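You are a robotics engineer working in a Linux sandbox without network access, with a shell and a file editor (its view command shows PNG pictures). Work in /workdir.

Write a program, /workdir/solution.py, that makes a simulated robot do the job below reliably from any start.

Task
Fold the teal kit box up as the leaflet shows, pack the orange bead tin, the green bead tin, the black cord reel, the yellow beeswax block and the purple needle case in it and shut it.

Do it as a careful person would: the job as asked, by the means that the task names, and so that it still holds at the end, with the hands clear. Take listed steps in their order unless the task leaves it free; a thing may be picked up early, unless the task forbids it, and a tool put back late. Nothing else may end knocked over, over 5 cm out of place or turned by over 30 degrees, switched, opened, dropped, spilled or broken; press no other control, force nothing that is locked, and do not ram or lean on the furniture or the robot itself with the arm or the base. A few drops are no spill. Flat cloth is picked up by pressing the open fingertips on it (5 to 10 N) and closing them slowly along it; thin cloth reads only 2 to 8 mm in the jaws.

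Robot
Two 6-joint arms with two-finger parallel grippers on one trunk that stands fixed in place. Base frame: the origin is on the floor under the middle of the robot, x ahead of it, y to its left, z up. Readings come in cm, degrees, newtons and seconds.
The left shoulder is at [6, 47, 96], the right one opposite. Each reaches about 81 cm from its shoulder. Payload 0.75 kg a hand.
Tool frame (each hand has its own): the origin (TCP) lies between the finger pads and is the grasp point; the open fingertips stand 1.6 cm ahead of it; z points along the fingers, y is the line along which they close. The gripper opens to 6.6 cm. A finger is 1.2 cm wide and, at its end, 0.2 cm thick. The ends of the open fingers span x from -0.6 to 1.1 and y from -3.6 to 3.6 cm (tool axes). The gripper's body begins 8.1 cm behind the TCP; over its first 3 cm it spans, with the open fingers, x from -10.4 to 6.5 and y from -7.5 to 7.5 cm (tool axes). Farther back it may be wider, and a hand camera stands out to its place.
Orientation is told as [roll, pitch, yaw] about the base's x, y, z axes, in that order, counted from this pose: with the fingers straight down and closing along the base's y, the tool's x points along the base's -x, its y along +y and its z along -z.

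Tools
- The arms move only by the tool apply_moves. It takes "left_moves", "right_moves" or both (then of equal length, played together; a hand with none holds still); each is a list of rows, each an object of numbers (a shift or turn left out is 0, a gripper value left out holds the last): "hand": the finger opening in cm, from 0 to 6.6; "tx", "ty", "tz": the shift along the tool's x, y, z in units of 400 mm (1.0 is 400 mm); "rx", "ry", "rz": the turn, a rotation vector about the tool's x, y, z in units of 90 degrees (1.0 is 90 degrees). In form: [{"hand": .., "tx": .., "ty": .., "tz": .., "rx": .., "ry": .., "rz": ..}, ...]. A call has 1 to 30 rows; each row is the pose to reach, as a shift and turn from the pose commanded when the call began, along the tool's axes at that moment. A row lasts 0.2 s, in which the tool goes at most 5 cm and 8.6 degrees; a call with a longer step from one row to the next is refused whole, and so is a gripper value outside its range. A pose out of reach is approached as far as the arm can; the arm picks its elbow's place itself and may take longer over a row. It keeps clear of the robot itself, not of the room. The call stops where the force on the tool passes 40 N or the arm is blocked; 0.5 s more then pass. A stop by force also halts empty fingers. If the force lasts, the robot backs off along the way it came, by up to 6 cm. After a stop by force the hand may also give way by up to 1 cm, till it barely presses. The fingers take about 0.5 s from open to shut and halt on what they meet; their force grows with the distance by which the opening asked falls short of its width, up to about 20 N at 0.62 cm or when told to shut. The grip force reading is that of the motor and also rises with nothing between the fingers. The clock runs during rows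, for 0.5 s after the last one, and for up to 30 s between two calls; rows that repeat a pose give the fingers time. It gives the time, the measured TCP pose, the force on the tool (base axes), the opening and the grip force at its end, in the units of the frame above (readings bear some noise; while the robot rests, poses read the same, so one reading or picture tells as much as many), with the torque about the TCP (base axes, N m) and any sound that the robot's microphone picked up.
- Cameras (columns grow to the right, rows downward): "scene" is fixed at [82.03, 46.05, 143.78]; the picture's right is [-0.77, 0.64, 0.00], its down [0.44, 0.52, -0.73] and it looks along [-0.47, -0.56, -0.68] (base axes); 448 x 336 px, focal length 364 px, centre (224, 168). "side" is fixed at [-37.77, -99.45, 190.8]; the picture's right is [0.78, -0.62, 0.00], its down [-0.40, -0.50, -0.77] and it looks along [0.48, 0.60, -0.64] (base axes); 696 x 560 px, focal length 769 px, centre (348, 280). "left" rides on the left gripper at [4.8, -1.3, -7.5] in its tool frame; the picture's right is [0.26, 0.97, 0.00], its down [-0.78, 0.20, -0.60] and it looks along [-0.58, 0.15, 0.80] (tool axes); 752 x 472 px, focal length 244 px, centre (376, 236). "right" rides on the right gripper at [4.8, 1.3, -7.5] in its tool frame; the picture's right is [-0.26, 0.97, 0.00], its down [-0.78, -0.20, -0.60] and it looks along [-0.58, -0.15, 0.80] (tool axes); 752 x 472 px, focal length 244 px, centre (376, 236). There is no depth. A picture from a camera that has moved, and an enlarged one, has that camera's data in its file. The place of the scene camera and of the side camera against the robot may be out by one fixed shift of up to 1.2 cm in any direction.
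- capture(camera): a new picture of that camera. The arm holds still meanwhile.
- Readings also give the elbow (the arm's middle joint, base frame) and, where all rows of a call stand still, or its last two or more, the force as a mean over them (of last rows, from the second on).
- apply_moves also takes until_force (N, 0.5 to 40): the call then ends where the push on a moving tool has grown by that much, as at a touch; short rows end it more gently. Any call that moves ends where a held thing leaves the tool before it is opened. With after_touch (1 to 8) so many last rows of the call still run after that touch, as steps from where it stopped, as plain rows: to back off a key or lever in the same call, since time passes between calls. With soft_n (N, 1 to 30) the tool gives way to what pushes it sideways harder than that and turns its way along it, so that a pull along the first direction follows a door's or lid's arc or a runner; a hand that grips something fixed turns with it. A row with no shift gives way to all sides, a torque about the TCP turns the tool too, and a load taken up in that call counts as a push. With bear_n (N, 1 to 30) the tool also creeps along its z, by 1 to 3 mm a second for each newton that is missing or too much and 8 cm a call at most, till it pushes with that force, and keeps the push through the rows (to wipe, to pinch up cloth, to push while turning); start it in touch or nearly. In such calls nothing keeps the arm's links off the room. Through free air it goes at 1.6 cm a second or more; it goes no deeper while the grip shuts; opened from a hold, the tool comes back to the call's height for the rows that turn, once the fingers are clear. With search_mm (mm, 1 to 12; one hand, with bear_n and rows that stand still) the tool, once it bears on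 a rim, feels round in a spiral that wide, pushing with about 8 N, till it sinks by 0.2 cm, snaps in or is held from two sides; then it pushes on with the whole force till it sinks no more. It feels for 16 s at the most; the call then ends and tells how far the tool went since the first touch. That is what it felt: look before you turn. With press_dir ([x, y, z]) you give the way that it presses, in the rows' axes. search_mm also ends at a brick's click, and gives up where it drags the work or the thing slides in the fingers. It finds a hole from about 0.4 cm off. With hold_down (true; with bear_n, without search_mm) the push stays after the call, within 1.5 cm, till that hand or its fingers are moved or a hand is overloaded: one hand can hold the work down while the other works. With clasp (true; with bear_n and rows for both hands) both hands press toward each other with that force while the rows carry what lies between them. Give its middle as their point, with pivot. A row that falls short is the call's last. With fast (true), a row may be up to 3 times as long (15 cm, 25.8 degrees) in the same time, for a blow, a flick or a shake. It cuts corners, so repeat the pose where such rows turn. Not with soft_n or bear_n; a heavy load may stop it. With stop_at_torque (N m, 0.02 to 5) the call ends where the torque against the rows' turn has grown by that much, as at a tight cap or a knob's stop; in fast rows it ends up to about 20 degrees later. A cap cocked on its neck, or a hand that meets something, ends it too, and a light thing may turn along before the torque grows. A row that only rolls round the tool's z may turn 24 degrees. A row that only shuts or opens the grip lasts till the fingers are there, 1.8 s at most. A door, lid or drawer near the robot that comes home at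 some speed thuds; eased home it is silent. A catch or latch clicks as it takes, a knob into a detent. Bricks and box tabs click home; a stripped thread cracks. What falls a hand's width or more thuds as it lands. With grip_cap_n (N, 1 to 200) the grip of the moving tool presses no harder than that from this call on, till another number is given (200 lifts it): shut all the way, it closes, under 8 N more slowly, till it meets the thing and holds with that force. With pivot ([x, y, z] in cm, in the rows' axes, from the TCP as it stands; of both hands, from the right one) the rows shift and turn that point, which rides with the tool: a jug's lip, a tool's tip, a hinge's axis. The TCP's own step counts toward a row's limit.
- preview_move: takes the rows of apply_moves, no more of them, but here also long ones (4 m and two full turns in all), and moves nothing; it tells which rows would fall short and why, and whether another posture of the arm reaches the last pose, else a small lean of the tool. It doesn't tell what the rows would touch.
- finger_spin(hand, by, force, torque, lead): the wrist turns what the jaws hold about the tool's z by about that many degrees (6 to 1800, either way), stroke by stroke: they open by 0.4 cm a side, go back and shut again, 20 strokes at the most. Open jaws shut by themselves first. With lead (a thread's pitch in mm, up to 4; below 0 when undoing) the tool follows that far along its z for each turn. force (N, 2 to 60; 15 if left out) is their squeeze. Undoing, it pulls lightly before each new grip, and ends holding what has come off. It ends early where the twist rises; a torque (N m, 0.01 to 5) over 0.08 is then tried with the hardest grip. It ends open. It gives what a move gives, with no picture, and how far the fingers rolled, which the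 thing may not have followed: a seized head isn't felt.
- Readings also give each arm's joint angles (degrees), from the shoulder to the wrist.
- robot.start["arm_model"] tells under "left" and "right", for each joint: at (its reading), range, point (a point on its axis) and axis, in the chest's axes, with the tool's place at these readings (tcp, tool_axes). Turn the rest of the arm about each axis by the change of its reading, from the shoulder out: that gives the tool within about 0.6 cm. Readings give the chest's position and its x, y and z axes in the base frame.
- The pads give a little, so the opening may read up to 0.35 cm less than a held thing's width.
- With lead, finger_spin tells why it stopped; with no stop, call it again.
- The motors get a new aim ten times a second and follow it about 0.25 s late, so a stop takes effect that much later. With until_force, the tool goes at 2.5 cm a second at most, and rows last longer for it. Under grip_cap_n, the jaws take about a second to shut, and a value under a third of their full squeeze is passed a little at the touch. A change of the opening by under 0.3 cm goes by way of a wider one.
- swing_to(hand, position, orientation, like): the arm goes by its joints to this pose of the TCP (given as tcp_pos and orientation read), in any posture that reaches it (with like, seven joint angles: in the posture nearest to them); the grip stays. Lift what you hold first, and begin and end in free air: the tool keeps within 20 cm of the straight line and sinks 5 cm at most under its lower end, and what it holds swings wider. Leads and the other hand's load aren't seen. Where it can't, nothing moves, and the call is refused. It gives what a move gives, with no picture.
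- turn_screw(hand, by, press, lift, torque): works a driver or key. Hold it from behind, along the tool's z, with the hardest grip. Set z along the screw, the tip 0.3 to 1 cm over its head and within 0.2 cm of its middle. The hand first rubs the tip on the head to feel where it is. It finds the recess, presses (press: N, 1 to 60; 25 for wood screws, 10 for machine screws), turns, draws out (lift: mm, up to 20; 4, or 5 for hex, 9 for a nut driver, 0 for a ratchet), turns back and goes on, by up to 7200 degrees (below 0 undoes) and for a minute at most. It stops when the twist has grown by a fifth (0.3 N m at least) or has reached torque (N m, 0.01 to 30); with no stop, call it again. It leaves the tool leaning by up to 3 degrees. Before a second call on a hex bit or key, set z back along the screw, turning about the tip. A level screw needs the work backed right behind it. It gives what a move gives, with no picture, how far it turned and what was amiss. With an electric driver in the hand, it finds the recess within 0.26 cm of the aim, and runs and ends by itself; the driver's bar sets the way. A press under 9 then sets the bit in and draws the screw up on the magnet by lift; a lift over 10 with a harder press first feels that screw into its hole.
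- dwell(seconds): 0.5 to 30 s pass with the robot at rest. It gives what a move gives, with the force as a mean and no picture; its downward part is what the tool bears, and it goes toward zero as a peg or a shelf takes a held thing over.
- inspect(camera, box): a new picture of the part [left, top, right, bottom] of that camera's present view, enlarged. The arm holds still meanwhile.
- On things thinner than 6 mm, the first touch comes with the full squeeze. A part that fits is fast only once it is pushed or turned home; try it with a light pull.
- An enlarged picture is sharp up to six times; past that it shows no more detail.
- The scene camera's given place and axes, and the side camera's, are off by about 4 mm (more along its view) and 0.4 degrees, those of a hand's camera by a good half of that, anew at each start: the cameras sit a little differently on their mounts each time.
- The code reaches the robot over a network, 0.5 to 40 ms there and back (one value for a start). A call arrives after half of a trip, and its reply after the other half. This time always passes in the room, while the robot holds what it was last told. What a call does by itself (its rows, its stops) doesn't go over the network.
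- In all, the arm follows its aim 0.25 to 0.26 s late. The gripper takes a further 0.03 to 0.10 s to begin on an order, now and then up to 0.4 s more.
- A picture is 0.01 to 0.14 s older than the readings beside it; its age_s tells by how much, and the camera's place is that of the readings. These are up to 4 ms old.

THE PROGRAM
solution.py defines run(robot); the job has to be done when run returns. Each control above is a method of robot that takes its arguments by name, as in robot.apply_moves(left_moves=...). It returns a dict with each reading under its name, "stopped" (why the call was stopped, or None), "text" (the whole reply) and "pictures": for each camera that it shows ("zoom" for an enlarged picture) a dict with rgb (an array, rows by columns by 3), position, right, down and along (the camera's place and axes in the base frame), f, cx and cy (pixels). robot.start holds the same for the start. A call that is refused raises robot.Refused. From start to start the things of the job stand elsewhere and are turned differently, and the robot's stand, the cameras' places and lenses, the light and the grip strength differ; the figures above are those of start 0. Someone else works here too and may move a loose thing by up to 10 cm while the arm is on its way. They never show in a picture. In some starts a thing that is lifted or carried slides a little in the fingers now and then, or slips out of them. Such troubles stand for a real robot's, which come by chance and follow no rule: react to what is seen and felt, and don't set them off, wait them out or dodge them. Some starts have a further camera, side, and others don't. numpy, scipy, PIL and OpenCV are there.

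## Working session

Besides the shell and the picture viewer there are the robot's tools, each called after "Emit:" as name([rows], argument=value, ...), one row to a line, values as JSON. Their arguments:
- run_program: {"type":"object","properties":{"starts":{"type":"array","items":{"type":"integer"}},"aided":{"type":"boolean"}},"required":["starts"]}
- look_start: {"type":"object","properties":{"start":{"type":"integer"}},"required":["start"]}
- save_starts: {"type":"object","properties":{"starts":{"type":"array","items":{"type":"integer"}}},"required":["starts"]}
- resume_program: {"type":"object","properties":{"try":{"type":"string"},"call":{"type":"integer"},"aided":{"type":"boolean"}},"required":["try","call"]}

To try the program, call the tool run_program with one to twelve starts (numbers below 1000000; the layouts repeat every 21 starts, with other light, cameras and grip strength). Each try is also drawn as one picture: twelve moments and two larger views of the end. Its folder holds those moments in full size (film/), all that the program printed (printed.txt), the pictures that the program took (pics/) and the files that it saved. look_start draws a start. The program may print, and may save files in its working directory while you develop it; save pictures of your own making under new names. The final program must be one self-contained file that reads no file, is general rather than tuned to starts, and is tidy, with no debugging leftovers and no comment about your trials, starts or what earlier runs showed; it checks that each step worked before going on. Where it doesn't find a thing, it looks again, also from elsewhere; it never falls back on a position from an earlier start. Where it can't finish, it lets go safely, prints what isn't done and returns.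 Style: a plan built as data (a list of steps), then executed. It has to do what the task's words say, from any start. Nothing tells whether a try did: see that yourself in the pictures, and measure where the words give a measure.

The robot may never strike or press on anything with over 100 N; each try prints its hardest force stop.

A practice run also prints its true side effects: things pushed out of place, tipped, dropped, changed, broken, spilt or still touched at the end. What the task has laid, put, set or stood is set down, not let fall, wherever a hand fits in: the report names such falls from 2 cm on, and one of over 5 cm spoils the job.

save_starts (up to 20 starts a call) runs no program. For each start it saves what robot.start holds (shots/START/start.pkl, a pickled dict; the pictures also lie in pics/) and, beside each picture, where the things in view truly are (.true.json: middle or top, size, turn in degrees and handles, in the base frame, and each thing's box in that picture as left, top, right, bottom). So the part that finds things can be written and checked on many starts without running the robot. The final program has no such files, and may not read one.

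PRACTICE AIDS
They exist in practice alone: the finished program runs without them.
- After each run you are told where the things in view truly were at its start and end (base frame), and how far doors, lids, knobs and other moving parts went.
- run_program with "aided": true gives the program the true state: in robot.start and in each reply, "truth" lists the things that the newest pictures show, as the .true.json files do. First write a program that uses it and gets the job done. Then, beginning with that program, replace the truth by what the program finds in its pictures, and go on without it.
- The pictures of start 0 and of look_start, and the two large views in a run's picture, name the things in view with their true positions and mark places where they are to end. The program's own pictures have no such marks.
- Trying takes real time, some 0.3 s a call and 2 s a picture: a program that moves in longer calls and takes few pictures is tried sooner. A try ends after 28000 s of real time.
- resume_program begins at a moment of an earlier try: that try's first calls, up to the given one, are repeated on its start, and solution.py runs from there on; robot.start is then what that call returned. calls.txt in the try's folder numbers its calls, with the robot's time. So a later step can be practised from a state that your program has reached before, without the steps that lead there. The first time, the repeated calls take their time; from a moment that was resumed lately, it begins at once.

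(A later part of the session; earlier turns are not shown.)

```bash
cd /workdir && cat src/e_job.py
```

```text
# ---------------------------------------------------------------- where the box can stand

GRID = np.mgrid[28:59:2, -2:47:2, -180:180:10]
PLACES = GRID.reshape(3, -1).T.astype(float)
PARKS = {'left': Way(np.array([28.0, 48, 108]), FINGERS_DOWN, ZERO),
         'right': Way(np.array([30.0, -46, 108]), FINGERS_DOWN, ZERO)}


def grid_links():
    """Pairs of neighbouring places, and how far the card shifts and turns between them."""
    cells, links = np.indices(GRID.shape[1:]).reshape(3, -1).T, []
    for step in np.mgrid[-1:2, -1:2, -1:2].reshape(3, -1).T[14:]:
        ends = cells + step
        ends[:, 2] %= GRID.shape[3]
        keep = np.flatnonzero(np.all((ends >= 0) & (ends < GRID.shape[1:]), 1))
        links.append((keep, np.ravel_multi_index(ends[keep].T, GRID.shape[1:]), np.tile(step * [2, 2, 2.5], (len(keep), 1))))
    return [np.concatenate(part) for part in zip(*links)]


LINKS = grid_links()


BALANCE, SLUGGISHNESS = np.array([0, 4.5]), 170
WORKPLACE = np.array([38.0, 12.0])


def handles(box):
    """Ways to take hold of the box at the origin: pinching a raised side, or pressing on the flat card."""
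    pinches, spots = [], [BALANCE]
    for side, sign in (('left', -1), ('right', 1)):
        if box[side + ' side'] > 45:
            spot = along_card((2.8, box[side + ' side']), face=0)
            pinches += [Way(on_table(((8.65 + spot[0]) * sign, 1), spot[1]), aim_tool(-UP, X * flip), grip=0) for flip in (1, -1)]
        elif box[side + ' side'] < 8:
            spots += [(10.7 * sign, -8.6), (10.7 * sign, 8.4)]
    return pinches + [Way(on_table(spot, CARD), aim_tool(-UP, Y * flip), grip=0.8)
                      for spot in spots for flip in (1, -1) if len(pinches) < 4]


def trailing(hold):
    """The links that flat card follows when it is dragged by one spot, and so trails behind it."""
    first, _, step = LINKS
    spot, spin = hold.point[:2], np.radians(step[:, 2] * 4)
    lever = spot - BALANCE
    arm = (lever @ [1, 1j]) * np.exp(1j * (np.radians(PLACES[first, 2]) + spin / 2))
    swing = np.imag(np.conj(arm) * (step[:, :2] @ [1, 1j])) + spin * (lever @ spot)
    return abs(swing / (lever @ lever + SLUGGISHNESS) - spin) < 0.035


# ---------------------------------------------------------------- the job

class Job:
    """What is known about the box, the things and the room, and the moves that all tasks share."""

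    def __init__(self, robot):
        self.robot, self.room = robot, Room()
        self.left, self.right = self.arms = Arm(robot, 'left'), Arm(robot, 'right')
        self.left.other, self.right.other = self.right, self.left
        self.box, self.things, self.views, self.maps = None, {}, [], {}
        self.parked, self.stuck = set(), set()
        self.active = self.left

    def note(self, *values):
        pass

    # ------------------------------------------------------------ getting about

    def travel(self, arm, way, alone=True):
        """Goes by the joints to a waypoint in free air, over the lowest arch that clears everything."""
        other = arm.other
        if alone and other.side not in self.parked:
            self.travel(other, PARKS[other.side], alone=False)
            self.parked.add(other.side)
        self.parked.discard(arm.side)
        self.active = arm
        first, last, routes = arm.joints, inverse(arm.side, way.tcp, way.rot)[0], []
        for before, after in ((0, 0), (0, 7), (7, 0), (7, 7), (0, 16), (16, 0), (16, 16), (28, 28)):
            corners = [first, first - np.radians(before) * np.eye(6)[1], last - np.radians(after) * np.eye(6)[1], last]
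            poses = [forward(arm.side, q)[:2] for q in densify(corners, 0.16)]
            room = self.room.clearance(arm.side, *map(np.array, zip(*poses)), self.box)
            spare = min(0, room.min() - min(2, room[0], room[-1]) + 0.3)
            routes.append((spare, [corners[i] for i, lift in ((1, before), (2, after)) if lift]))
            if spare == 0:
                break
        for q in max(routes, key=lambda route: route[0])[1]:
            arm.swing(Way(*forward(arm.side, q)[:2], ZERO))
        arm.swing(way._replace(grip=None, force=ZERO))

    def let_go(self):
        """Opens both hands where they are and draws them back clear of the box."""
        top = self.box.points(EDGES)[:, 2].max() - TABLE if self.box else 0
        for arm in self.arms[::-1]:
            for _ in range(2 * (arm.side not in self.parked)):
                try:
                    arm.rise(arm.way.point[2] - TABLE + 1.2)
                    arm.move(arm.way.shifted(-5 * arm.way.rot[:, 2]))
                    arm.rise(max(12, top + 4))
                    break
                except Trouble:
                    continue

    # ------------------------------------------------------------ looking

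    def shoot(self, arm, points=None):
        if arm.width < WIDE - 0.2:
            arm.move(arm.way.opened(WIDE), hold=1)
        if points is None:
            return View(self.robot.capture(camera=arm.side)['pictures'][arm.side], arm)
        return View(self.robot.inspect(camera=arm.side, box=zoom_box(arm, points))['pictures']['zoom'], arm)

    def visit(self, lookouts, score):
        """Goes to the best lookout that the arm finds a way to."""
        for _ in range(4):
            best = score.argmax()
            try:
                self.travel(lookouts.arm, lookouts.way(best))
                return best
            except Trouble:
                score = score - 9 * (norm(lookouts.joints - lookouts.joints[best], axis=1) < 0.5)
        raise Trouble(f'the {lookouts.arm.side} hand gets to no place to look from')

    def scan(self, arm, area, views, count):
        """Adds pictures until each point of an area has been seen twice from nearby, or for `count` times."""
        spots = area[np.linspace(0, len(area) - 1, 9).astype(int)]
        lookouts = Lookouts(arm, self.room, self.box, spots, (32, 42), (0, 22))
        sees = lookouts.sees(area) & (norm(area - lookouts.eyes[:, None], axis=2) < 48)
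        for _ in range(count):
            seen = sum((np.isfinite(view.colours(area[None])[0, :, 0]) & (norm(area - view.eye, axis=1) < 48)
                        for view in views), np.zeros(len(area)))
            gain = sees @ np.clip(2 - seen, 0, 2) ** 2 / len(area)
            if gain.max() < 0.04:
                break
            self.visit(lookouts, gain - 0.02 * lookouts.effort)
            views.append(self.shoot(arm))

    @staticmethod
    def match_blank(guesses, view):
        """The best fit of the flat blank to one picture whose camera may be well off."""
        fits = []
        for guess in guesses:
            box = refine(guess, [view], guess.state, FLAT_DOUBT, (2.5, 1.6, 0.8, 0.4, 0.2, 0.15), wobble=LOOSE_CAMERA)[0]
            found, due = agreement(box, [view])
            fits.append((found.sum() - 0.4 * due.sum(), found.sum() / max(due.sum(), 60), box, view.match(box, 0.15)))
            view.wobble = np.zeros(6)
            view.pose_camera()
        return max(fits, key=lambda fit: fit[0])[1:]

    def find_blank(self):
        """Finds the flat blank, from high above the table."""
        area = grid_points((22, -10), (11, 15), 4, 0).reshape(-1, 3)
        lookouts = Lookouts(self.left, self.room, None, [on_table((43, y)) for y in (6, 16, 26)], (48,), (0, 15, 25))
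        score = lookouts.sees(area).mean(1) - 0.1 * lookouts.effort
        for _ in range(5):
            used = self.visit(lookouts, score)
            view, scene = self.shoot(self.left), View(self.robot.capture(camera='scene')['pictures']['scene'])
            guesses = search(Box([42, 18] + [0] * (STATE - 2)), [view, scene], 20)
            share, box, match = self.match_blank([fine for guess in guesses for fine in search(guess, [view], 4, 0)], view)
            if share > 0.65:
                return box, match
            score -= 0.5 * (norm(lookouts.joints - lookouts.joints[used], axis=1) < 1)
        raise Trouble("the flat box isn't to be seen")

    def calibrate(self):
        """Learns the arms' zero errors and the cameras' seats from varied pictures of the blank."""
        self.box, first = self.find_blank()
        matches, points = [first], self.box.points(EDGES[::12])
        spots = [self.box.at(x, y) for x, y in ((0, 5), (-9, -6), (9, -6), (-8, 17), (8, 17))]
        for arm, distances, slants in ((self.left, (22, 30), (0, 20, 35)), (self.right, (24, 32, 42), (0, 20, 35, 50))):
            lookouts = Lookouts(arm, self.room, self.box, spots, distances, slants)
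            worth = lookouts.sees(points).mean(1) / norm(lookouts.eyes - points.mean(0), axis=1)
            novelty, chosen = np.full(len(worth), 2.0), []
            for _ in range(7):
                chosen.append((worth * novelty).argmax())
                novelty = np.minimum(novelty, norm((lookouts.joints - lookouts.joints[chosen[-1]]) * [2, 2, 2, 1.3, 1.6, 0.6], axis=1))
            for i in sorted(chosen, key=lambda i: -lookouts.joints[i, 5] * np.sign(arm.joints[5])):
                self.visit(lookouts, -norm(lookouts.joints - lookouts.joints[i], axis=1))
                view = self.shoot(arm)
                share, _, match = self.match_blank(search(self.box, [view], 8, 10), view)
                matches += [match] * int(share > 0.6)
            if sum(match.view.arm is arm for match in matches) < 3:
                raise Trouble(f"the {arm.side} hand's camera doesn't make out the box")
        for scale in (3, 1, 0.3, 0.08):
            self.box = adjust(self.box, matches, self.box.state, FLAT_DOUBT, scale, arms=self.arms)[0]
        for arm in self.arms:
            arm.take_stock()
        self.views = [match.view for match in matches]

    def survey(self):
        """Calibrates, maps the table and finds the five things."""
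        self.calibrate()
        self.scan(self.right, grid_points((25, -26), (11, 11), 4, 0).reshape(-1, 3), self.views, 4)
        self.scan(self.left, grid_points((28, 18), (12, 10), 4, 0).reshape(-1, 3), self.views, 2)
        self.room.chart(self.views, self.box)
        self.spot(THINGS, self.views)
        for thing in THINGS:
            if thing not in self.things:
                self.seek(thing)
        self.room.rightmost = min(place[1] for place in self.things.values())

    def spot(self, things, views):
        """Notes where these things show in the pictures, and tells whether all of them did."""
        top = TopView(views, MAP_POINTS + UP * 1.9, self.room.bare(self.box))
        allowed = (self.room.to_clutter > 1.5) & (MAP_POINTS[..., 0] > 20) & (MAP_POINTS[..., 1] > -32)
        spots = {thing: spot_thing(thing, top, allowed) for thing in things}
        for thing, spot in spots.items():
            if spot is not None:
                like = top.like(thing) * (norm(top.points[..., :2] - spot, axis=2) < thing.radius + 0.3)
                offsets = (top.points[..., :2] - spot) @ [1, 1j]
                self.things[thing] = np.array([*spot, np.degrees(np.angle(np.sum(like * offsets ** 2))) / 2])
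        return all(spot is not None for spot in spots.values())

    def seek(self, thing):
        """Looks for a thing round where it was last seen, then all over the table."""
        middles = [self.things[thing][:2]] * (thing in self.things) + [(42, -10), (42, 12), (42, 32), (38, 52)]
        for middle in middles:
            views = []
            area = grid_points(np.subtract(middle, 16), (9, 9), 4, 0).reshape(-1, 3)
            self.scan(self.left if middle[1] > 5 else self.right, area[(area[:, 0] > 22) & (area[:, 0] < 66)], views, 3)
            if views and self.spot([thing], views):
                return
        raise Trouble(f"the {thing.name} isn't to be found")

    def look(self, expected=None):
        """Fits the model to new pictures; the creases that were worked on may be far from what is expected."""
        expected = expected or {}
        prior = self.box.folded(expected)
        for _ in range(3):
            if self.look_near(prior, list(expected)):
                return
            views = [self.views[-1], View(self.robot.capture(camera='scene')['pictures']['scene'])]
            guesses = [fine for guess in search(prior, views, 24, count=4) for fine in search(guess, views[:1], 4, 10, 1)]
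            fits = [fit_box(guess, views[:1], self.doubt(guess, list(expected)))[0] for guess in guesses]
            prior = prior.moved(max(fits, key=lambda fit: merit(fit, views[:1])).place)
        raise Trouble("the box can't be made out")

    @staticmethod
    def doubt(box, worked, bent=3):
        """How far each part of the state may be off."""
        doubt = {name: bent if box[name] > 20 else 3 if abs(box[name]) > 0.5 or bent > 3 else 0.05 for name in NAMES[1:]}
        doubt.update({name: (40, 9)[name == 'inner wall'] for name in worked})
        if box['front wall'] > UPRIGHT:
            doubt.update({name: 1 for name in LOCKED if name != 'front wall' or name not in worked})
        return np.array([3, 3, 10, *doubt.values()], float)

    def look_near(self, prior, worked):
        """Takes pictures of where the box should be until the model fits them; False if it never does."""
        moved = CARRIED[EDGE_PANEL][:, [NAMES.index(name) for name in worked]].any(1)
        outline, focus = prior.points(EDGES[::10]), prior.points(EDGES[moved | ~moved.any()][::4])
        lookouts = Lookouts(self.left, self.room, prior, [outline.mean(0), (outline.mean(0) + focus.mean(0)) / 2], (30, 37), (0, 17, 32))
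        score = (lookouts.sees(outline).mean(1) + lookouts.sees(focus).mean(1) - 0.07 * lookouts.effort
                 - 0.006 * norm(lookouts.eyes - focus.mean(0), axis=1) - 0.5 * lookouts.sights[:, 2])
        self.views = []
        for count in range(4):
            used = self.visit(lookouts, score)
            score -= 0.6 * (lookouts.sights @ lookouts.sights[used] > cos(26))
            self.views = self.views[-2:] + [self.shoot(self.left, outline if count < 2 else None)]
            fits = [fit_box(prior, self.views, self.doubt(prior, worked))]
            if fits[0][2] < 0.8:
                fits += [fit_box(guess, self.views, self.doubt(prior, worked, (3, 9)[count > 1]))
                         for start in [prior] + [self.box] * (count > 0) for guess in search(start, self.views, 12, 30, 1)]
            box, spread, share = max(fits, key=lambda fit: merit(fit[0], self.views))
            self.note('look', count, share, spread[[SLOT[name] for name in worked]])
            if share > 0.8 - 0.07 * count and all(spread[SLOT[name]] < 1.2 + 2 * count for name in worked if name in SEEN_WELL):
                self.update(box.folded(LOCKED) if box['front wall'] > UPRIGHT else box)
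                return True
        return False

    def update(self, box):
        """Takes a new state of the box; what is packed goes along with it."""
        for thing in filter(self.inside, self.things):
            self.things[thing][:2] = box.at(*(on_table(self.things[thing]) - self.box.origin) @ self.box.axes)[:2]
< truncated lines 274-293 >
... 40 * (thing in self.stuck))
                    for thing, gap in self.gaps(points, places).items()), np.zeros(len(places)))

    def fitness(self, task, box, places):
        """The leeway that a task has at each place of the box, for each of its choices."""
        box = box.moved(ZERO)
        return np.array([np.min([self.room.leeway_at(side, ways, places) for side, ways in task.course(box, choice).items()]
                                + [np.full(len(places), 9.0)], 0) for choice in task.choices])

    def workspace(self, task):
        """The card, the hands' low parts in a task and what else it needs free, for the box at the origin."""
        box = self.box.moved(ZERO)
        hands = [way.tcp + WHOLE_HAND @ way.rot.T for ways in task.course(box, task.choices[0]).values() for way in ways]
        return np.concatenate([box.points(FACES), task.KEEP_FREE, *[hand[hand[:, 2] < TABLE + 3] for hand in hands]])

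    def ready(self, task):
        here = self.box.place[None]
        return (self.fitness(task, self.box, here).max() > 0.3 and self.room.gap_at(self.box, here)[0] > -1.5
                and self.crowding(self.workspace(task), here)[0] < 40)

    def choose_route(self, tasks):
        """The cheapest way to a place that suits the next tasks: its first hold and stretch, and all its places."""
        box, count = self.box, len(PLACES)
        gap = self.room.gap_at(box, PLACES)
        toll = 1 + 25 * np.clip(1.5 - gap, 0, 9) + 1.5 * self.crowding(box.moved(ZERO).points(FACES), PLACES)
        holds, links, starts = [(arm, hold) for arm in self.arms for hold in handles(box)], [], []
        here = norm(wrap(PLACES - box.place) * [1, 1, 0.25], axis=1)
        for k, (arm, hold) in enumerate(holds):
            held = self.room.leeway_at(arm.side, [hold, hold.shifted(UP * 6)], np.vstack([PLACES, box.place])) > 0.6
            usable = held[LINKS[0]] & held[LINKS[1]] & (trailing(hold) if hold.grip else True)
            first, last, step = (part[usable] for part in LINKS)
            length = norm(step * [1, 1, 2 if hold.grip else 1], axis=1) * (1 + (arm is self.right))
            links.append((first + k * count, last + k * count, length * (toll[first] + toll[last]) / 4))
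            cells = np.flatnonzero(held[:-1])
            links.append((cells + k * count, cells + len(holds) * count, np.full(len(cells), 22.0)))
            if held[-1] and here[cells].min() < 4:
                starts.append(k * count + cells[here[cells].argmin()])
        if not starts:
            raise Trouble('the box is out of reach')
        first, last, cost = (np.concatenate(part) for part in zip(*links))
        graph = sparse.csr_matrix((cost, (first, last)), shape=(count * (len(holds) + 1),) * 2)
        costs, sources, _ = csgraph.dijkstra(graph, False, starts, return_predecessors=True, min_only=True)
        worth, still = np.zeros(count), np.ones(count, bool)
        for i, task in enumerate(tasks[:7]):
            if task not in self.maps:
                self.maps[task] = np.minimum(self.fitness(task, box, PLACES).max(0), self.room.gap_at(box, PLACES) + 0.5)
            still &= self.maps[task] > (1.2 if i else 0.8)
            worth += still * (22 + 3 * np.minimum(self.maps[task], 3)) * bool(task.course(box, 1))
            box = box.folded(task.outcome)
        worth += (14 * np.minimum(self.maps[tasks[0]], 3) - 1e4 * (self.maps[tasks[0]] <= 0.8) - 3 * toll
                  - 18 * self.crowding(self.workspace(tasks[0]), PLACES))
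        totals = costs - np.tile(worth, len(holds) + 1)
        nodes = [totals.argmin()]
        if totals[nodes[0]] > 5e3:
            raise Trouble(f'there is no room to work on the {tasks[0].name}')
        while sources[nodes[0]] >= 0:
            nodes.insert(0, sources[nodes[0]])
        self.note('route', PLACES[nodes[-1] % count], self.maps[tasks[0]][nodes[-1] % count], costs[nodes[-1]], len({node // count for node in nodes}))
        holds_used, cells = np.divmod(nodes, count)
        return *holds[holds_used[0]], PLACES[cells[np.cumprod(holds_used == holds_used[0]) > 0]], PLACES[cells]

    def slide(self, arm, hold, places):
        """Slides the box through places."""
        first = hold.placed(self.box.place)
        path = [hold.placed(place) for place in places[min(1, len(places) - 1):]]
        self.travel(arm, first.shifted(UP * 7))
        if hold.grip:
            arm.settle(first.shifted(UP * 1.2), within=0.3, tries=1)
            arm.move(first, step=0.5)
            arm.bear(first, press=7, hold=3)
            arm.bear(*path, press=7, hold=3)
            self.note('dragged', hold.point[:2], places[-1], path[-1].point - arm.where().point)
            arm.bear(path[-1].shifted((path[-1].point - arm.where().point) * [1, 1, 0]), press=7, hold=3)
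            arm.way = arm.where()
        else:
            arm.move(first.shifted(UP * 4).opened(4.5), first.opened(4.5), hold=1)
            arm.move(first, hold=2)
            if arm.width < 0.08:
                return arm.rise(9)
            arm.move(*[way.shifted(UP * 0.15) for way in [first] + path], angle=7)
            arm.move(path[-1], hold=1)
            arm.move(path[-1].opened(4.5), hold=1)
        arm.rise(9)
        self.update(self.box.moved(places[-1]))

    def clear_away(self, task, places):
        """Puts aside what is in the way of the box at these places and of the task at the last; tells if anything was."""
        card, workspace = self.box.moved(ZERO).points(FACES), self.workspace(task)
        uses = [(card, place) for place in places[2:]] + [(workspace, places[-1])]
        blocking = {thing: None for points, place in uses for thing, gap in self.gaps(points, place[None]).items() if gap < 0.9}
        taken = np.concatenate([points @ turn(UP * place[2]).T + place * [1, 1, 0] for points, place in [(card, self.box.place)] + uses])
        for thing in blocking:
            if thing in self.stuck:
                raise Trouble(f"the {thing.name} is in the box's way")
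            spots = self.free_spots(thing, taken)
            spots[:, 3] += 0.5 * abs(norm(spots[:, :2] - WORKPLACE, axis=1) - task.ASIDE)
            self.note('aside', thing.name, len(spots))
            if not self.transfer(thing, spots, 0):
                self.stuck.add(thing)
        return bool(blocking)

    def make_ready(self, tasks):
        """Brings the box to a place where the first task can be done, and tells how to do it there."""
        task, self.stuck = tasks[0], set()
        for _ in range(14):
            if not self.ready(task):
                arm, hold, stretch, route = self.choose_route(tasks)
                if not self.clear_away(task, route):
                    self.slide(arm, hold, stretch)
                    self.stuck = set()
            elif not self.clear_away(task, self.box.place[None]):
                return task.choices[self.fitness(task, self.box, self.box.place[None]).argmax()]
            self.look()
        raise Trouble(f"the box doesn't get to a place for the {task.name}")

    # ------------------------------------------------------------ moving the things

    def free_spots(self, thing, taken):
        """Places on the table for a thing, as rows of x, y, direction and cost."""
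        spots = grid_points((29, self.room.rightmost), (13, int((66 - self.room.rightmost) / 2.5)), 2.5, 0).reshape(-1, 3)
        others = np.array([on_table(place) for other, place in self.things.items() if other is not thing])
        room = np.minimum.reduce([distance_to(spots, taken) - 1, distance_to(spots, others) - 1.5,
                                  lookup(self.room.to_clutter, spots) - 1]) - thing.radius
        return np.array([(x, y, angle, -min(spare, 4)) for (x, y, _), spare in zip(spots, room) if spare > 1.5
                         for angle in range(0, 360, 45)]).reshape(-1, 4)

    def grasps(self, thing, arm):
        """Ways to grasp the thing where it lies, for the thing at the origin, each with its cost."""
        place = self.things[thing]
        others = [(on_table(spot), other.radius * 0.9) for other, spot in self.things.items() if other is not thing]
        card, options = self.box.points(FACES), []
        low_card = card[card[:, 2] < TABLE + 6]
        for closing in range(0, 360, 15 if thing.length == thing.width else 90):
            across = thing.width if closing % 180 else thing.length
            opening = min(WIDE, across + 2)
            tips = on_table(place) + np.outer([1, -1], level(place[2] + closing)) * (opening / 2 + 0.4)
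            room = min(distance_to(tips, low_card).min() - 0.5, *[norm(tips - at, axis=1).min() - radius for at, radius in others])
            for lean in (0, -12, 12, -24, 24, -35, 35):
                way = Way(on_table(ZERO, 0.55 + 0.6 * abs(sin(lean))), turn(level(closing) * lean) @ aim_tool(-UP, level(closing)), grip=opening)
                spare = self.room.leeway_at(arm.side, [way, way.shifted(UP * 7)], place[None])[0]
                if spare > 0.4:
                    options.append((abs(lean) / 8 + 4 * (across > thing.width) - min(spare, 2.5) - 3 * min(room, 1.5), closing, way))
        return options

    def choose_transfer(self, thing, targets, floor):
        """The arm, the grasp and the target for the cheapest way of moving a thing to one of the targets."""
        options, place, card = [], self.things[thing], self.box.points(EDGES)
        for arm in self.arms:
            grasps = sorted(self.grasps(thing, arm), key=lambda option: option[0])
            for cost, closing, way in grasps[:None if floor else 12]:
                places = targets[:, :3] - UP * (closing + 90 if thing.length == thing.width else 0)
                spare = self.room.leeway_at(arm.side, [way, way.shifted(UP * 6)], places)
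                costs = cost + targets[:, 3] - np.minimum(spare, 2.5) + abs(wrap(places[:, 2] - place[2])) / 120
                if not (floor and closing % 180 == 0 and thing.length != thing.width):
                    options += [(costs[i] + (arm is self.right), arm, way, places[i]) for i in np.argsort(costs) if spare[i] > 0.4][:6]
        for _, arm, way, target in sorted(options, key=lambda option: option[0])[:150]:
            for height, above, beside in [(5.4, 0.45, 0.3)] if floor else [(3.0, 1.2, 1.5), (6.2, 1.2, 1.5)]:
                ends = [way.shifted(UP * height).placed(spot) for spot in (place, target)]
                path = between(*ends, 1.5, 20)
                room = self.room.clearance(arm.side, np.array([w.tcp for w in path]), np.array([w.rot for w in path]), self.box, 0)
                high = np.vstack([card[card[:, 2] > TABLE + height - above], ZERO])
                if room.min() > -0.1 and distance_to(np.array([w.point for w in path]), high).min() > thing.radius + beside:
                    return arm, way, target, height
        return None

    def transfer(self, thing, targets, floor):
        """Moves a thing to the best of some targets; False if no hand can get it to any of them."""
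        for count in range(5):
            choice = self.choose_transfer(thing, targets, floor) if len(targets) else None
            if not choice:
                return False
            arm, way, target, height = choice
            before = self.things[thing]
            self.travel(arm, way.placed(before).shifted(UP * 7))
            view = self.shoot(arm)
            seen = measure_thing(thing, view, before[:2], self.room.bare(self.box))
            self.note('measured', arm.side, before, seen, target)
            if seen is None:
                in_view = self.spot([thing], [view])
                if not in_view:
                    self.seek(thing)
                if not (in_view and count):
                    continue
                seen = self.things[thing]
            seen[2] = before[2] + wrap(seen[2] - before[2], 90) * (thing.length != thing.width)
            self.things[thing] = seen
            if norm(seen[:2] - before[:2]) < 1.5 and abs(seen[2] - before[2]) < 20:
                break
        else:
            raise Trouble(f"the {thing.name} can't be made out")
        self.carry(arm, thing, way.placed(self.things[thing]), way.placed(target).shifted(UP * floor), height - floor)
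        self.things[thing] = target.copy()
        return True

    def carry(self, arm, thing, pick, put, height):
        """Picks a thing up, carries it low and sets it down."""
        arm.settle(pick.shifted(UP * 2.6), within=0.15)
        arm.move(pick, step=1, hold=1)
        arm.move(pick.opened(0), hold=3, grip_cap_n=12)
        width, above = arm.width, put.shifted(UP * height).opened(0)
        for way in (None, pick._replace(point=np.append(pick.point[:2], above.point[2]), grip=0), above):
            if way:
                arm.move(way, step=2.2)
            self.note('carry', arm.width)
            if not thing.width - 0.5 < arm.width < thing.length + 0.3:
                raise Trouble(f"the {thing.name} isn't in the hand")
        arm.settle(above, within=0.15)
        arm.move(put.opened(0), step=1, hold=2)
        arm.move(put.opened(width + 0.9), hold=2, grip_cap_n=200)
        arm.move(put.shifted(UP * 6).opened(None))
        arm.rise(10)

    # ------------------------------------------------------------ carrying out the plan

    def attempt(self, tasks):
        """One go at the first of the tasks, and a look at what came of it."""
        task = tasks[0]
        try:
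            choice = self.make_ready(tasks)
            expected = task.attempt(self, choice) or {}
        except Trouble as trouble:
            print(f'{task.name}: {trouble}')
            self.let_go()
            expected = {}
        self.look({name: expected.get(name, self.box[name]) for name in task.outcome})
        if isinstance(task, Pack) and not self.spot([task.thing], self.views):
            self.seek(task.thing)

    def carry_out(self, tasks, later):
        """Works on a step's tasks, the handiest first, until all are done."""
        tries = {task: task.tries for task in tasks}
        while pending := [task for task in tasks if not task.done(self)]:
            pending.sort(key=lambda task: (tries[task] == task.tries, not self.ready(task)))
            if not tries[pending[0]]:
                raise Trouble(f"the {pending[0].name} doesn't stay as it should")
            tries[pending[0]] -= 1
            self.attempt(pending + later)


FLAT_DOUBT = np.array([20, 20, 30] + [0.01] * (STATE - 3))
LOOSE_CAMERA = np.array([2, 2, 2, 0.06, 0.06, 0.06])
SEEN_WELL = [name for name in NAMES if name not in ('wall top', 'inner wall', 'flap')]


def run(robot):
    job, plan = Job(robot), make_plan()
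    try:
        job.survey()
        while plan:
            job.carry_out(plan[0][1], [task for _, tasks in plan[1:] for task in tasks])
            plan.pop(0)
    except Trouble as trouble:
        print(f'Stopped, because {trouble}. Not done: ' + '; '.join(text for text, _ in plan) + '.')
        job.let_go()
```

```bash
cd /workdir && cat src/a_core.py
```

```text
"""Folds a flat mailer box, packs five things in it and shuts it.

The left hand folds; the right hand steadies the box and fetches far things. A model of the
box (its place and the angle of every crease) is fitted to the hand cameras' pictures after
each step, and a step is repeated until the model shows that it is done.
Lengths are in cm, angles in degrees (joint angles in radians), forces in newtons.
"""
import re
from typing import NamedTuple

import cv2
import numpy as np
from scipy import ndimage, sparse
from scipy.sparse import csgraph
from scipy.spatial import KDTree
from scipy.spatial.transform import Rotation

# ---------------------------------------------------------------- geometry

TABLE = 74.0
CARD = 0.28
X, Y, UP = np.eye(3)
ZERO = np.zeros(3)
norm = np.linalg.norm


class Trouble(Exception):
    """A step can't be carried out as things stand."""


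def sin(angle):
    return np.sin(np.radians(angle))


def cos(angle):
    return np.cos(np.radians(angle))


def heading(angle):
    return np.array([cos(angle), sin(angle)])


def bearing(vector):
    return np.degrees(np.arctan2(vector[1], vector[0]))


def wrap(angle, half=180.0):
    return (angle + half) % (2 * half) - half


def turn(vector):
    """Rotation matrices of rotation vectors in degrees."""
    return Rotation.from_rotvec(np.radians(vector)).as_matrix()


def turn_between(first, second):
    """The rotation vector, in the first frame's axes, that leads to the second."""
    return np.degrees(Rotation.from_matrix(first.T @ second).as_rotvec())


def aim_tool(along, closing):
    """Tool axes with the fingers along one direction, closing along another."""
    z = along / norm(along)
    y = closing - z * (closing @ z)
    y = y / norm(y)
    return np.column_stack([np.cross(y, z), y, z])


def level(angle):
    return np.array([cos(angle), sin(angle), 0])


def on_table(place, height=0.0):
    return np.array([place[0], place[1], TABLE + height])


def densify(table, steps):
    """Rows between those of a table, so that no column changes by more than its step."""
    table, rows = np.array(table, float), []
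    for first, last in zip(table, table[1:]):
        count = int(np.ceil(max(abs(last - first) / steps)))
        rows += list(np.linspace(first, last, count + 1)[:-1])
    return rows + [table[-1]]


# ---------------------------------------------------------------- the arms

SHOULDER = {'left': np.array([6.0, 47, 96]), 'right': np.array([6.0, -47, 96])}
UPPER_ARM = np.array([5.955, 0, 30])
FOREARM = 30.0
HAND = 19.97
FLANGE = np.array([[0, 0, 1.0], [0, 1, 0], [-1, 0, 0]])
FINGERS_DOWN = np.diag([-1.0, 1, -1])
JOINT_LOW = np.radians([-172, -101, 5, -172, 12, -172])
JOINT_HIGH = np.radians([172, 68, 175, 172, 124, 172])
JOINT_STIFFNESS = np.array([80, 160, 240, 60, 200, 10.0])
JOINT_FRICTION = np.radians([0.27, 0.79, 0.44, 0.13, 0.1, 0.32])
JOINT_SAG = np.radians([0, 0.17, 0.18, 1.1, 0.3, 0])
TIP = 1.69
TIPS = UP * TIP
WIDE = 6.6


def forward(side, q):
    """TCP, tool axes, and a point and the direction of each joint's axis."""
    frames = [np.eye(3)]
    for axis, angle in zip((UP, Y, Y, X, Y, X), np.degrees(q) - [0, 0, 90, 0, 0, 0]):
        frames.append(frames[-1] @ turn(axis * angle))
    shoulder = SHOULDER[side]
    elbow = shoulder + frames[2] @ UPPER_ARM
    wrist = elbow + frames[3][:, 0] * FOREARM
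    axes = np.array([frame[:, i] for frame, i in zip(frames, (2, 1, 1, 0, 1, 0))])
    points = np.array([shoulder, shoulder, elbow, wrist, wrist, wrist])
    return wrist + frames[6][:, 0] * HAND, frames[6] @ FLANGE, points, axes


def inverse(side, tcp, rot):
    """Joint angles and the wrist's distance from the shoulder, for one pose or many."""
    w = tcp - rot[..., 2] * HAND - SHOULDER[side]
    upper, slant = norm(UPPER_ARM), np.arctan2(UPPER_ARM[0], UPPER_ARM[2])
    stretch = norm(w, axis=-1)
    d = np.clip(stretch, 5, upper + FOREARM - 0.01)
    waist = np.arctan2(w[..., 1], w[..., 0])
    lift = (np.arctan2(norm(w[..., :2], axis=-1), w[..., 2]) - slant
            - np.arccos((upper ** 2 + d ** 2 - FOREARM ** 2) / (2 * upper * d)))
    elbow = np.pi + slant - np.arccos((upper ** 2 + FOREARM ** 2 - d ** 2) / (2 * upper * FOREARM))
    forearm = Rotation.from_euler('ZY', np.stack([waist, lift + elbow - np.pi / 2], -1)).as_matrix()
    m = np.swapaxes(forearm, -1, -2) @ rot @ FLANGE.T
    return np.stack([waist, lift, elbow, np.arctan2(m[..., 1, 0], -m[..., 2, 0]),
                     np.arccos(np.clip(m[..., 0, 0], -1, 1)),
                     np.arctan2(m[..., 0, 1], m[..., 0, 2])], -1), stretch


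class Way(NamedTuple):
    """A waypoint: the point `tip` of the tool is at `point` and pushes with `force`."""
    point: np.ndarray
    rot: np.ndarray
    tip: np.ndarray = TIPS
    grip: float = None
    force: np.ndarray = ZERO

    @property
    def tcp(self):
        return self.point - self.rot @ self.tip

    def shifted(self, by):
        return self._replace(point=self.point + by)

    def pushing(self, force):
        return self._replace(force=force)

    def opened(self, grip):
        return self._replace(grip=grip)

    def placed(self, place):
        """This waypoint when what it belongs to is moved from the origin to (x, y, yaw)."""
        axes = turn(UP * place[2])
        return self._replace(point=axes @ self.point + [place[0], place[1], 0], rot=axes @ self.rot)


def between(first, last, step, angle):
    """Evenly spaced waypoints that lead from one to another."""
    start = first.tcp + first.rot @ last.tip
    spin = turn_between(first.rot, last.rot)
    count = int(np.ceil(max(norm(last.point - start) / step, norm(spin) / angle,
                            norm(last.force - first.force) / 6, 0.5)))
    return [Way(start + (last.point - start) * t, first.rot @ turn(spin * t), last.tip, last.grip,
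                first.force + (last.force - first.force) * t)
            for t in np.arange(1, count + 1) / count]


class Arm:
    """One arm, driven in true coordinates: zero errors, sag, friction and give are allowed for."""

    def __init__(self, robot, side):
        self.robot, self.side, self.reply = robot, side, robot.start
        self.signs = np.array([-1, 1, 1, -1, 1, -1]) if side == 'left' else np.ones(6)
        self.errors = np.zeros(12)  # six joint zeros, then the camera's shift and turn
        self.heard, self.grip, self.other = [], WIDE, None
        tcp, rot = self.read_pose()
        picture = robot.start['pictures'][side]
        self.mount = rot.T @ (picture['position'] - tcp), rot.T @ camera_axes(picture)
        self.take_stock()

    def read_pose(self):
        angles = self.reply[self.side + '_orientation']
        rot = Rotation.from_euler('xyz', angles, degrees=True).as_matrix() @ FINGERS_DOWN
        return np.array(self.reply[self.side + '_tcp_pos']), rot

    @property
    def joints(self):
        return inverse(self.side, *self.read_pose())[0] + self.errors[:6]

    @property
    def width(self):
        return self.reply[self.side + '_gripper_width']

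    @property
    def squeeze(self):
        return self.reply[self.side + '_gripper_force']

    @property
    def load(self):
        return self.reply[self.side + '_contact_force'][2]

    def where(self, tip=TIPS):
        """The waypoint at which the tool really is."""
        tcp, rot = forward(self.side, self.joints)[:2]
        return Way(tcp + rot @ tip, rot, tip)

    def take_stock(self):
        """Starts anew from the measured pose, as the robot does after a stop."""
        self.way, self.goal, self.sent = self.where(), self.joints, Way(*self.read_pose(), ZERO)
        self.sliding, self.trim = np.zeros(6), np.zeros(6)

    def command(self, way, follow=True):
        """The pose to order so that the tool comes to rest at this waypoint."""
        q = inverse(self.side, way.tcp, way.rot)[0] + self.trim
        _, rot, points, axes = forward(self.side, q)
        torque = np.sum(axes * np.cross(way.point - points, way.force), 1) / 100
        if follow:
            self.sliding = np.clip(self.sliding + wrap(np.degrees(q - self.goal)) / 0.15, -1, 1)
            if norm(way.force) > 1:
                self.sliding[1:3] = np.clip(torque[1:3] / 0.6, -1, 1)
        self.goal = q
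        masses = ((0.8, (points[1] + points[2]) / 2, 2), (0.7, 0.45 * points[2] + 0.55 * points[3], 3),
                  (0.75, points[3] + rot @ [-1, 0, 7], 6))
        weight = sum(mass * np.sum(axes * np.cross(centre - points, -UP), 1) * (np.arange(6) < carriers)
                     for mass, centre, carriers in masses) * 0.0981
        order = (q - self.errors[:6] + JOINT_FRICTION * self.sliding - JOINT_SAG * weight
                 + torque / JOINT_STIFFNESS)
        return Way(*forward(self.side, order)[:2], ZERO, way.grip)

    def call(self, name, **arguments):
        self.reply = getattr(self.robot, name)(**arguments)
        self.heard.append(str(self.reply.get('heard')))
        return self.reply['stopped']

    def swing(self, way):
        """Goes by the joints to a waypoint in free air."""
        self.goal, self.trim = self.joints, np.zeros(6)
        order = self.command(way)
        angles = Rotation.from_matrix(order.rot @ FINGERS_DOWN).as_euler('xyz', degrees=True)
        like = np.degrees(np.insert(self.goal * self.signs, 2, 0))
        try:
            stopped = self.call('swing_to', hand=self.side, position=order.point.tolist(),
                                orientation=angles.tolist(), like=like.tolist())
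        except self.robot.Refused as refusal:
            self.take_stock()
            raise Trouble(f'the {self.side} arm finds no way: {refusal}')
        self.way, self.sent = way, order
        if stopped:
            self.take_stock()
            raise Trouble(stopped)

    def send(self, orders, **options):
        """Plays ordered poses as rows; a stop because the jaws lost touch is no mishap."""
        steps, last = [], self.sent
        for order in orders:
            steps += between(last, order, 4.7, 8.2)
            last = order
        while steps:
            rows, batch, steps = [], steps[:30], steps[30:]
            for order in batch:
                shift = self.sent.rot.T @ (order.point - self.sent.point) / 40
                spin = turn_between(self.sent.rot, order.rot) / 90
                rows.append(dict(zip(('tx', 'ty', 'tz', 'rx', 'ry', 'rz'), map(float, (*shift, *spin)))))
                if order.grip is not None and abs(order.grip - self.grip) > 0.3 * (0 < order.grip < WIDE):
                    self.grip = rows[-1]['hand'] = float(np.clip(order.grip, 0, WIDE))
            if 'bear_n' in options:
                options.update(press_dir=(self.sent.rot.T @ -UP).tolist(), hold_down=True)
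            stopped = self.call('apply_moves', **{self.side + '_moves': rows}, **options)
            self.sent = batch[-1]
            if stopped:
                row, load = re.search(r'row (\d+)', stopped), self.other.load
                self.grip, self.other.reply = np.inf, self.reply
                if not (row and 'held thing' in stopped):
                    self.take_stock()
                    self.other.take_stock()
                    raise Trouble(stopped)
                self.other.press_again(load)
                self.sent, rest = Way(*self.read_pose(), ZERO), batch[int(row[1]) - 1:] + steps
                if 'bear_n' in options:
                    rest = [order.shifted(UP * (self.sent.point - rest[0].point)[2]) for order in rest + rest[-1:] * 3]
                steps = between(self.sent, rest[0], 4.7, 8.2) + rest[1:]

    def press_again(self, load):
        """Takes up its push again after a stop of the other arm has ended it."""
        self.sent = Way(*self.read_pose(), ZERO)
        for count in range(2 * (norm(self.way.force) > 1)):
            if count and self.load > load - 3:
                break
            self.sent = self.sent.shifted(UP * count * min(1.5, (load - self.load) / 7))
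            self.send([self.command(self.way, False)] * 2)

    def spread(self, ways, step, angle):
        path = []
        for way in ways:
            path += between(path[-1] if path else self.way, way, step, angle)
        return path

    def move(self, *ways, hold=0, step=2.5, angle=6, **options):
        """Follows waypoints in straight lines and stays for `hold` more rows."""
        path = self.spread(ways, step, angle)
        orders = [self.command(way) for way in path]
        self.way = path[-1]
        self.send(orders + orders[-1:] * hold, **options)

    def bear(self, *ways, press, pull=ZERO, hold=0, **options):
        """Follows waypoints while the robot keeps the tool pressed down with a set force."""
        before, force = self.way.force, pull - UP * press
        path = self.spread([way.pushing(before) for way in ways], 3, 6)
        path += path[-1:] * hold
        orders = []
        for i, way in enumerate(path):
            plain = self.command(way, False)
            order = self.command(way.pushing(before + (force - before) * min(1, (i + 1) / min(3, len(path)))), False)
            orders.append(order.shifted(UP * (plain.point - order.point + (plain.rot - order.rot) @ way.tip)[2]))
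        self.send(orders, bear_n=press, **options)
        last = path[-1]
        self.way = last.shifted(UP * (self.where(last.tip).point - last.point)[2]).pushing(force)
        self.sent = self.command(self.way)

    def settle(self, *ways, within=0.1, tries=3, **options):
        """Moves to a waypoint, then corrects what the readings show to be left over."""
        self.move(*ways, hold=1, **options)
        way = self.way
        for _ in range(tries):
            if norm(way.point - self.where(way.tip).point) < within:
                break
            left_over = inverse(self.side, way.tcp, way.rot)[0] - self.joints
            self.trim = np.clip(self.trim + 0.8 * left_over, -0.05, 0.05)
            self.move(way, hold=1)

    def rise(self, height):
        """Lets go, lifts the fingertips to this height over the table and opens the hand."""
        way = self.way.pushing(ZERO).opened(min(WIDE, self.width + 0.9))
        lift = max(0, TABLE + height - way.point[2])
        self.move(way, way.shifted(UP * lift * 0.7), way.shifted(UP * lift).opened(WIDE),
                  step=3, hold=1, grip_cap_n=200)

    def wait(self, seconds):
        self.call('dwell', seconds=seconds)


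def camera_axes(picture):
    axes = np.column_stack([picture['right'], picture['down'], picture['along']])
    return Rotation.from_matrix(axes).as_matrix()
```

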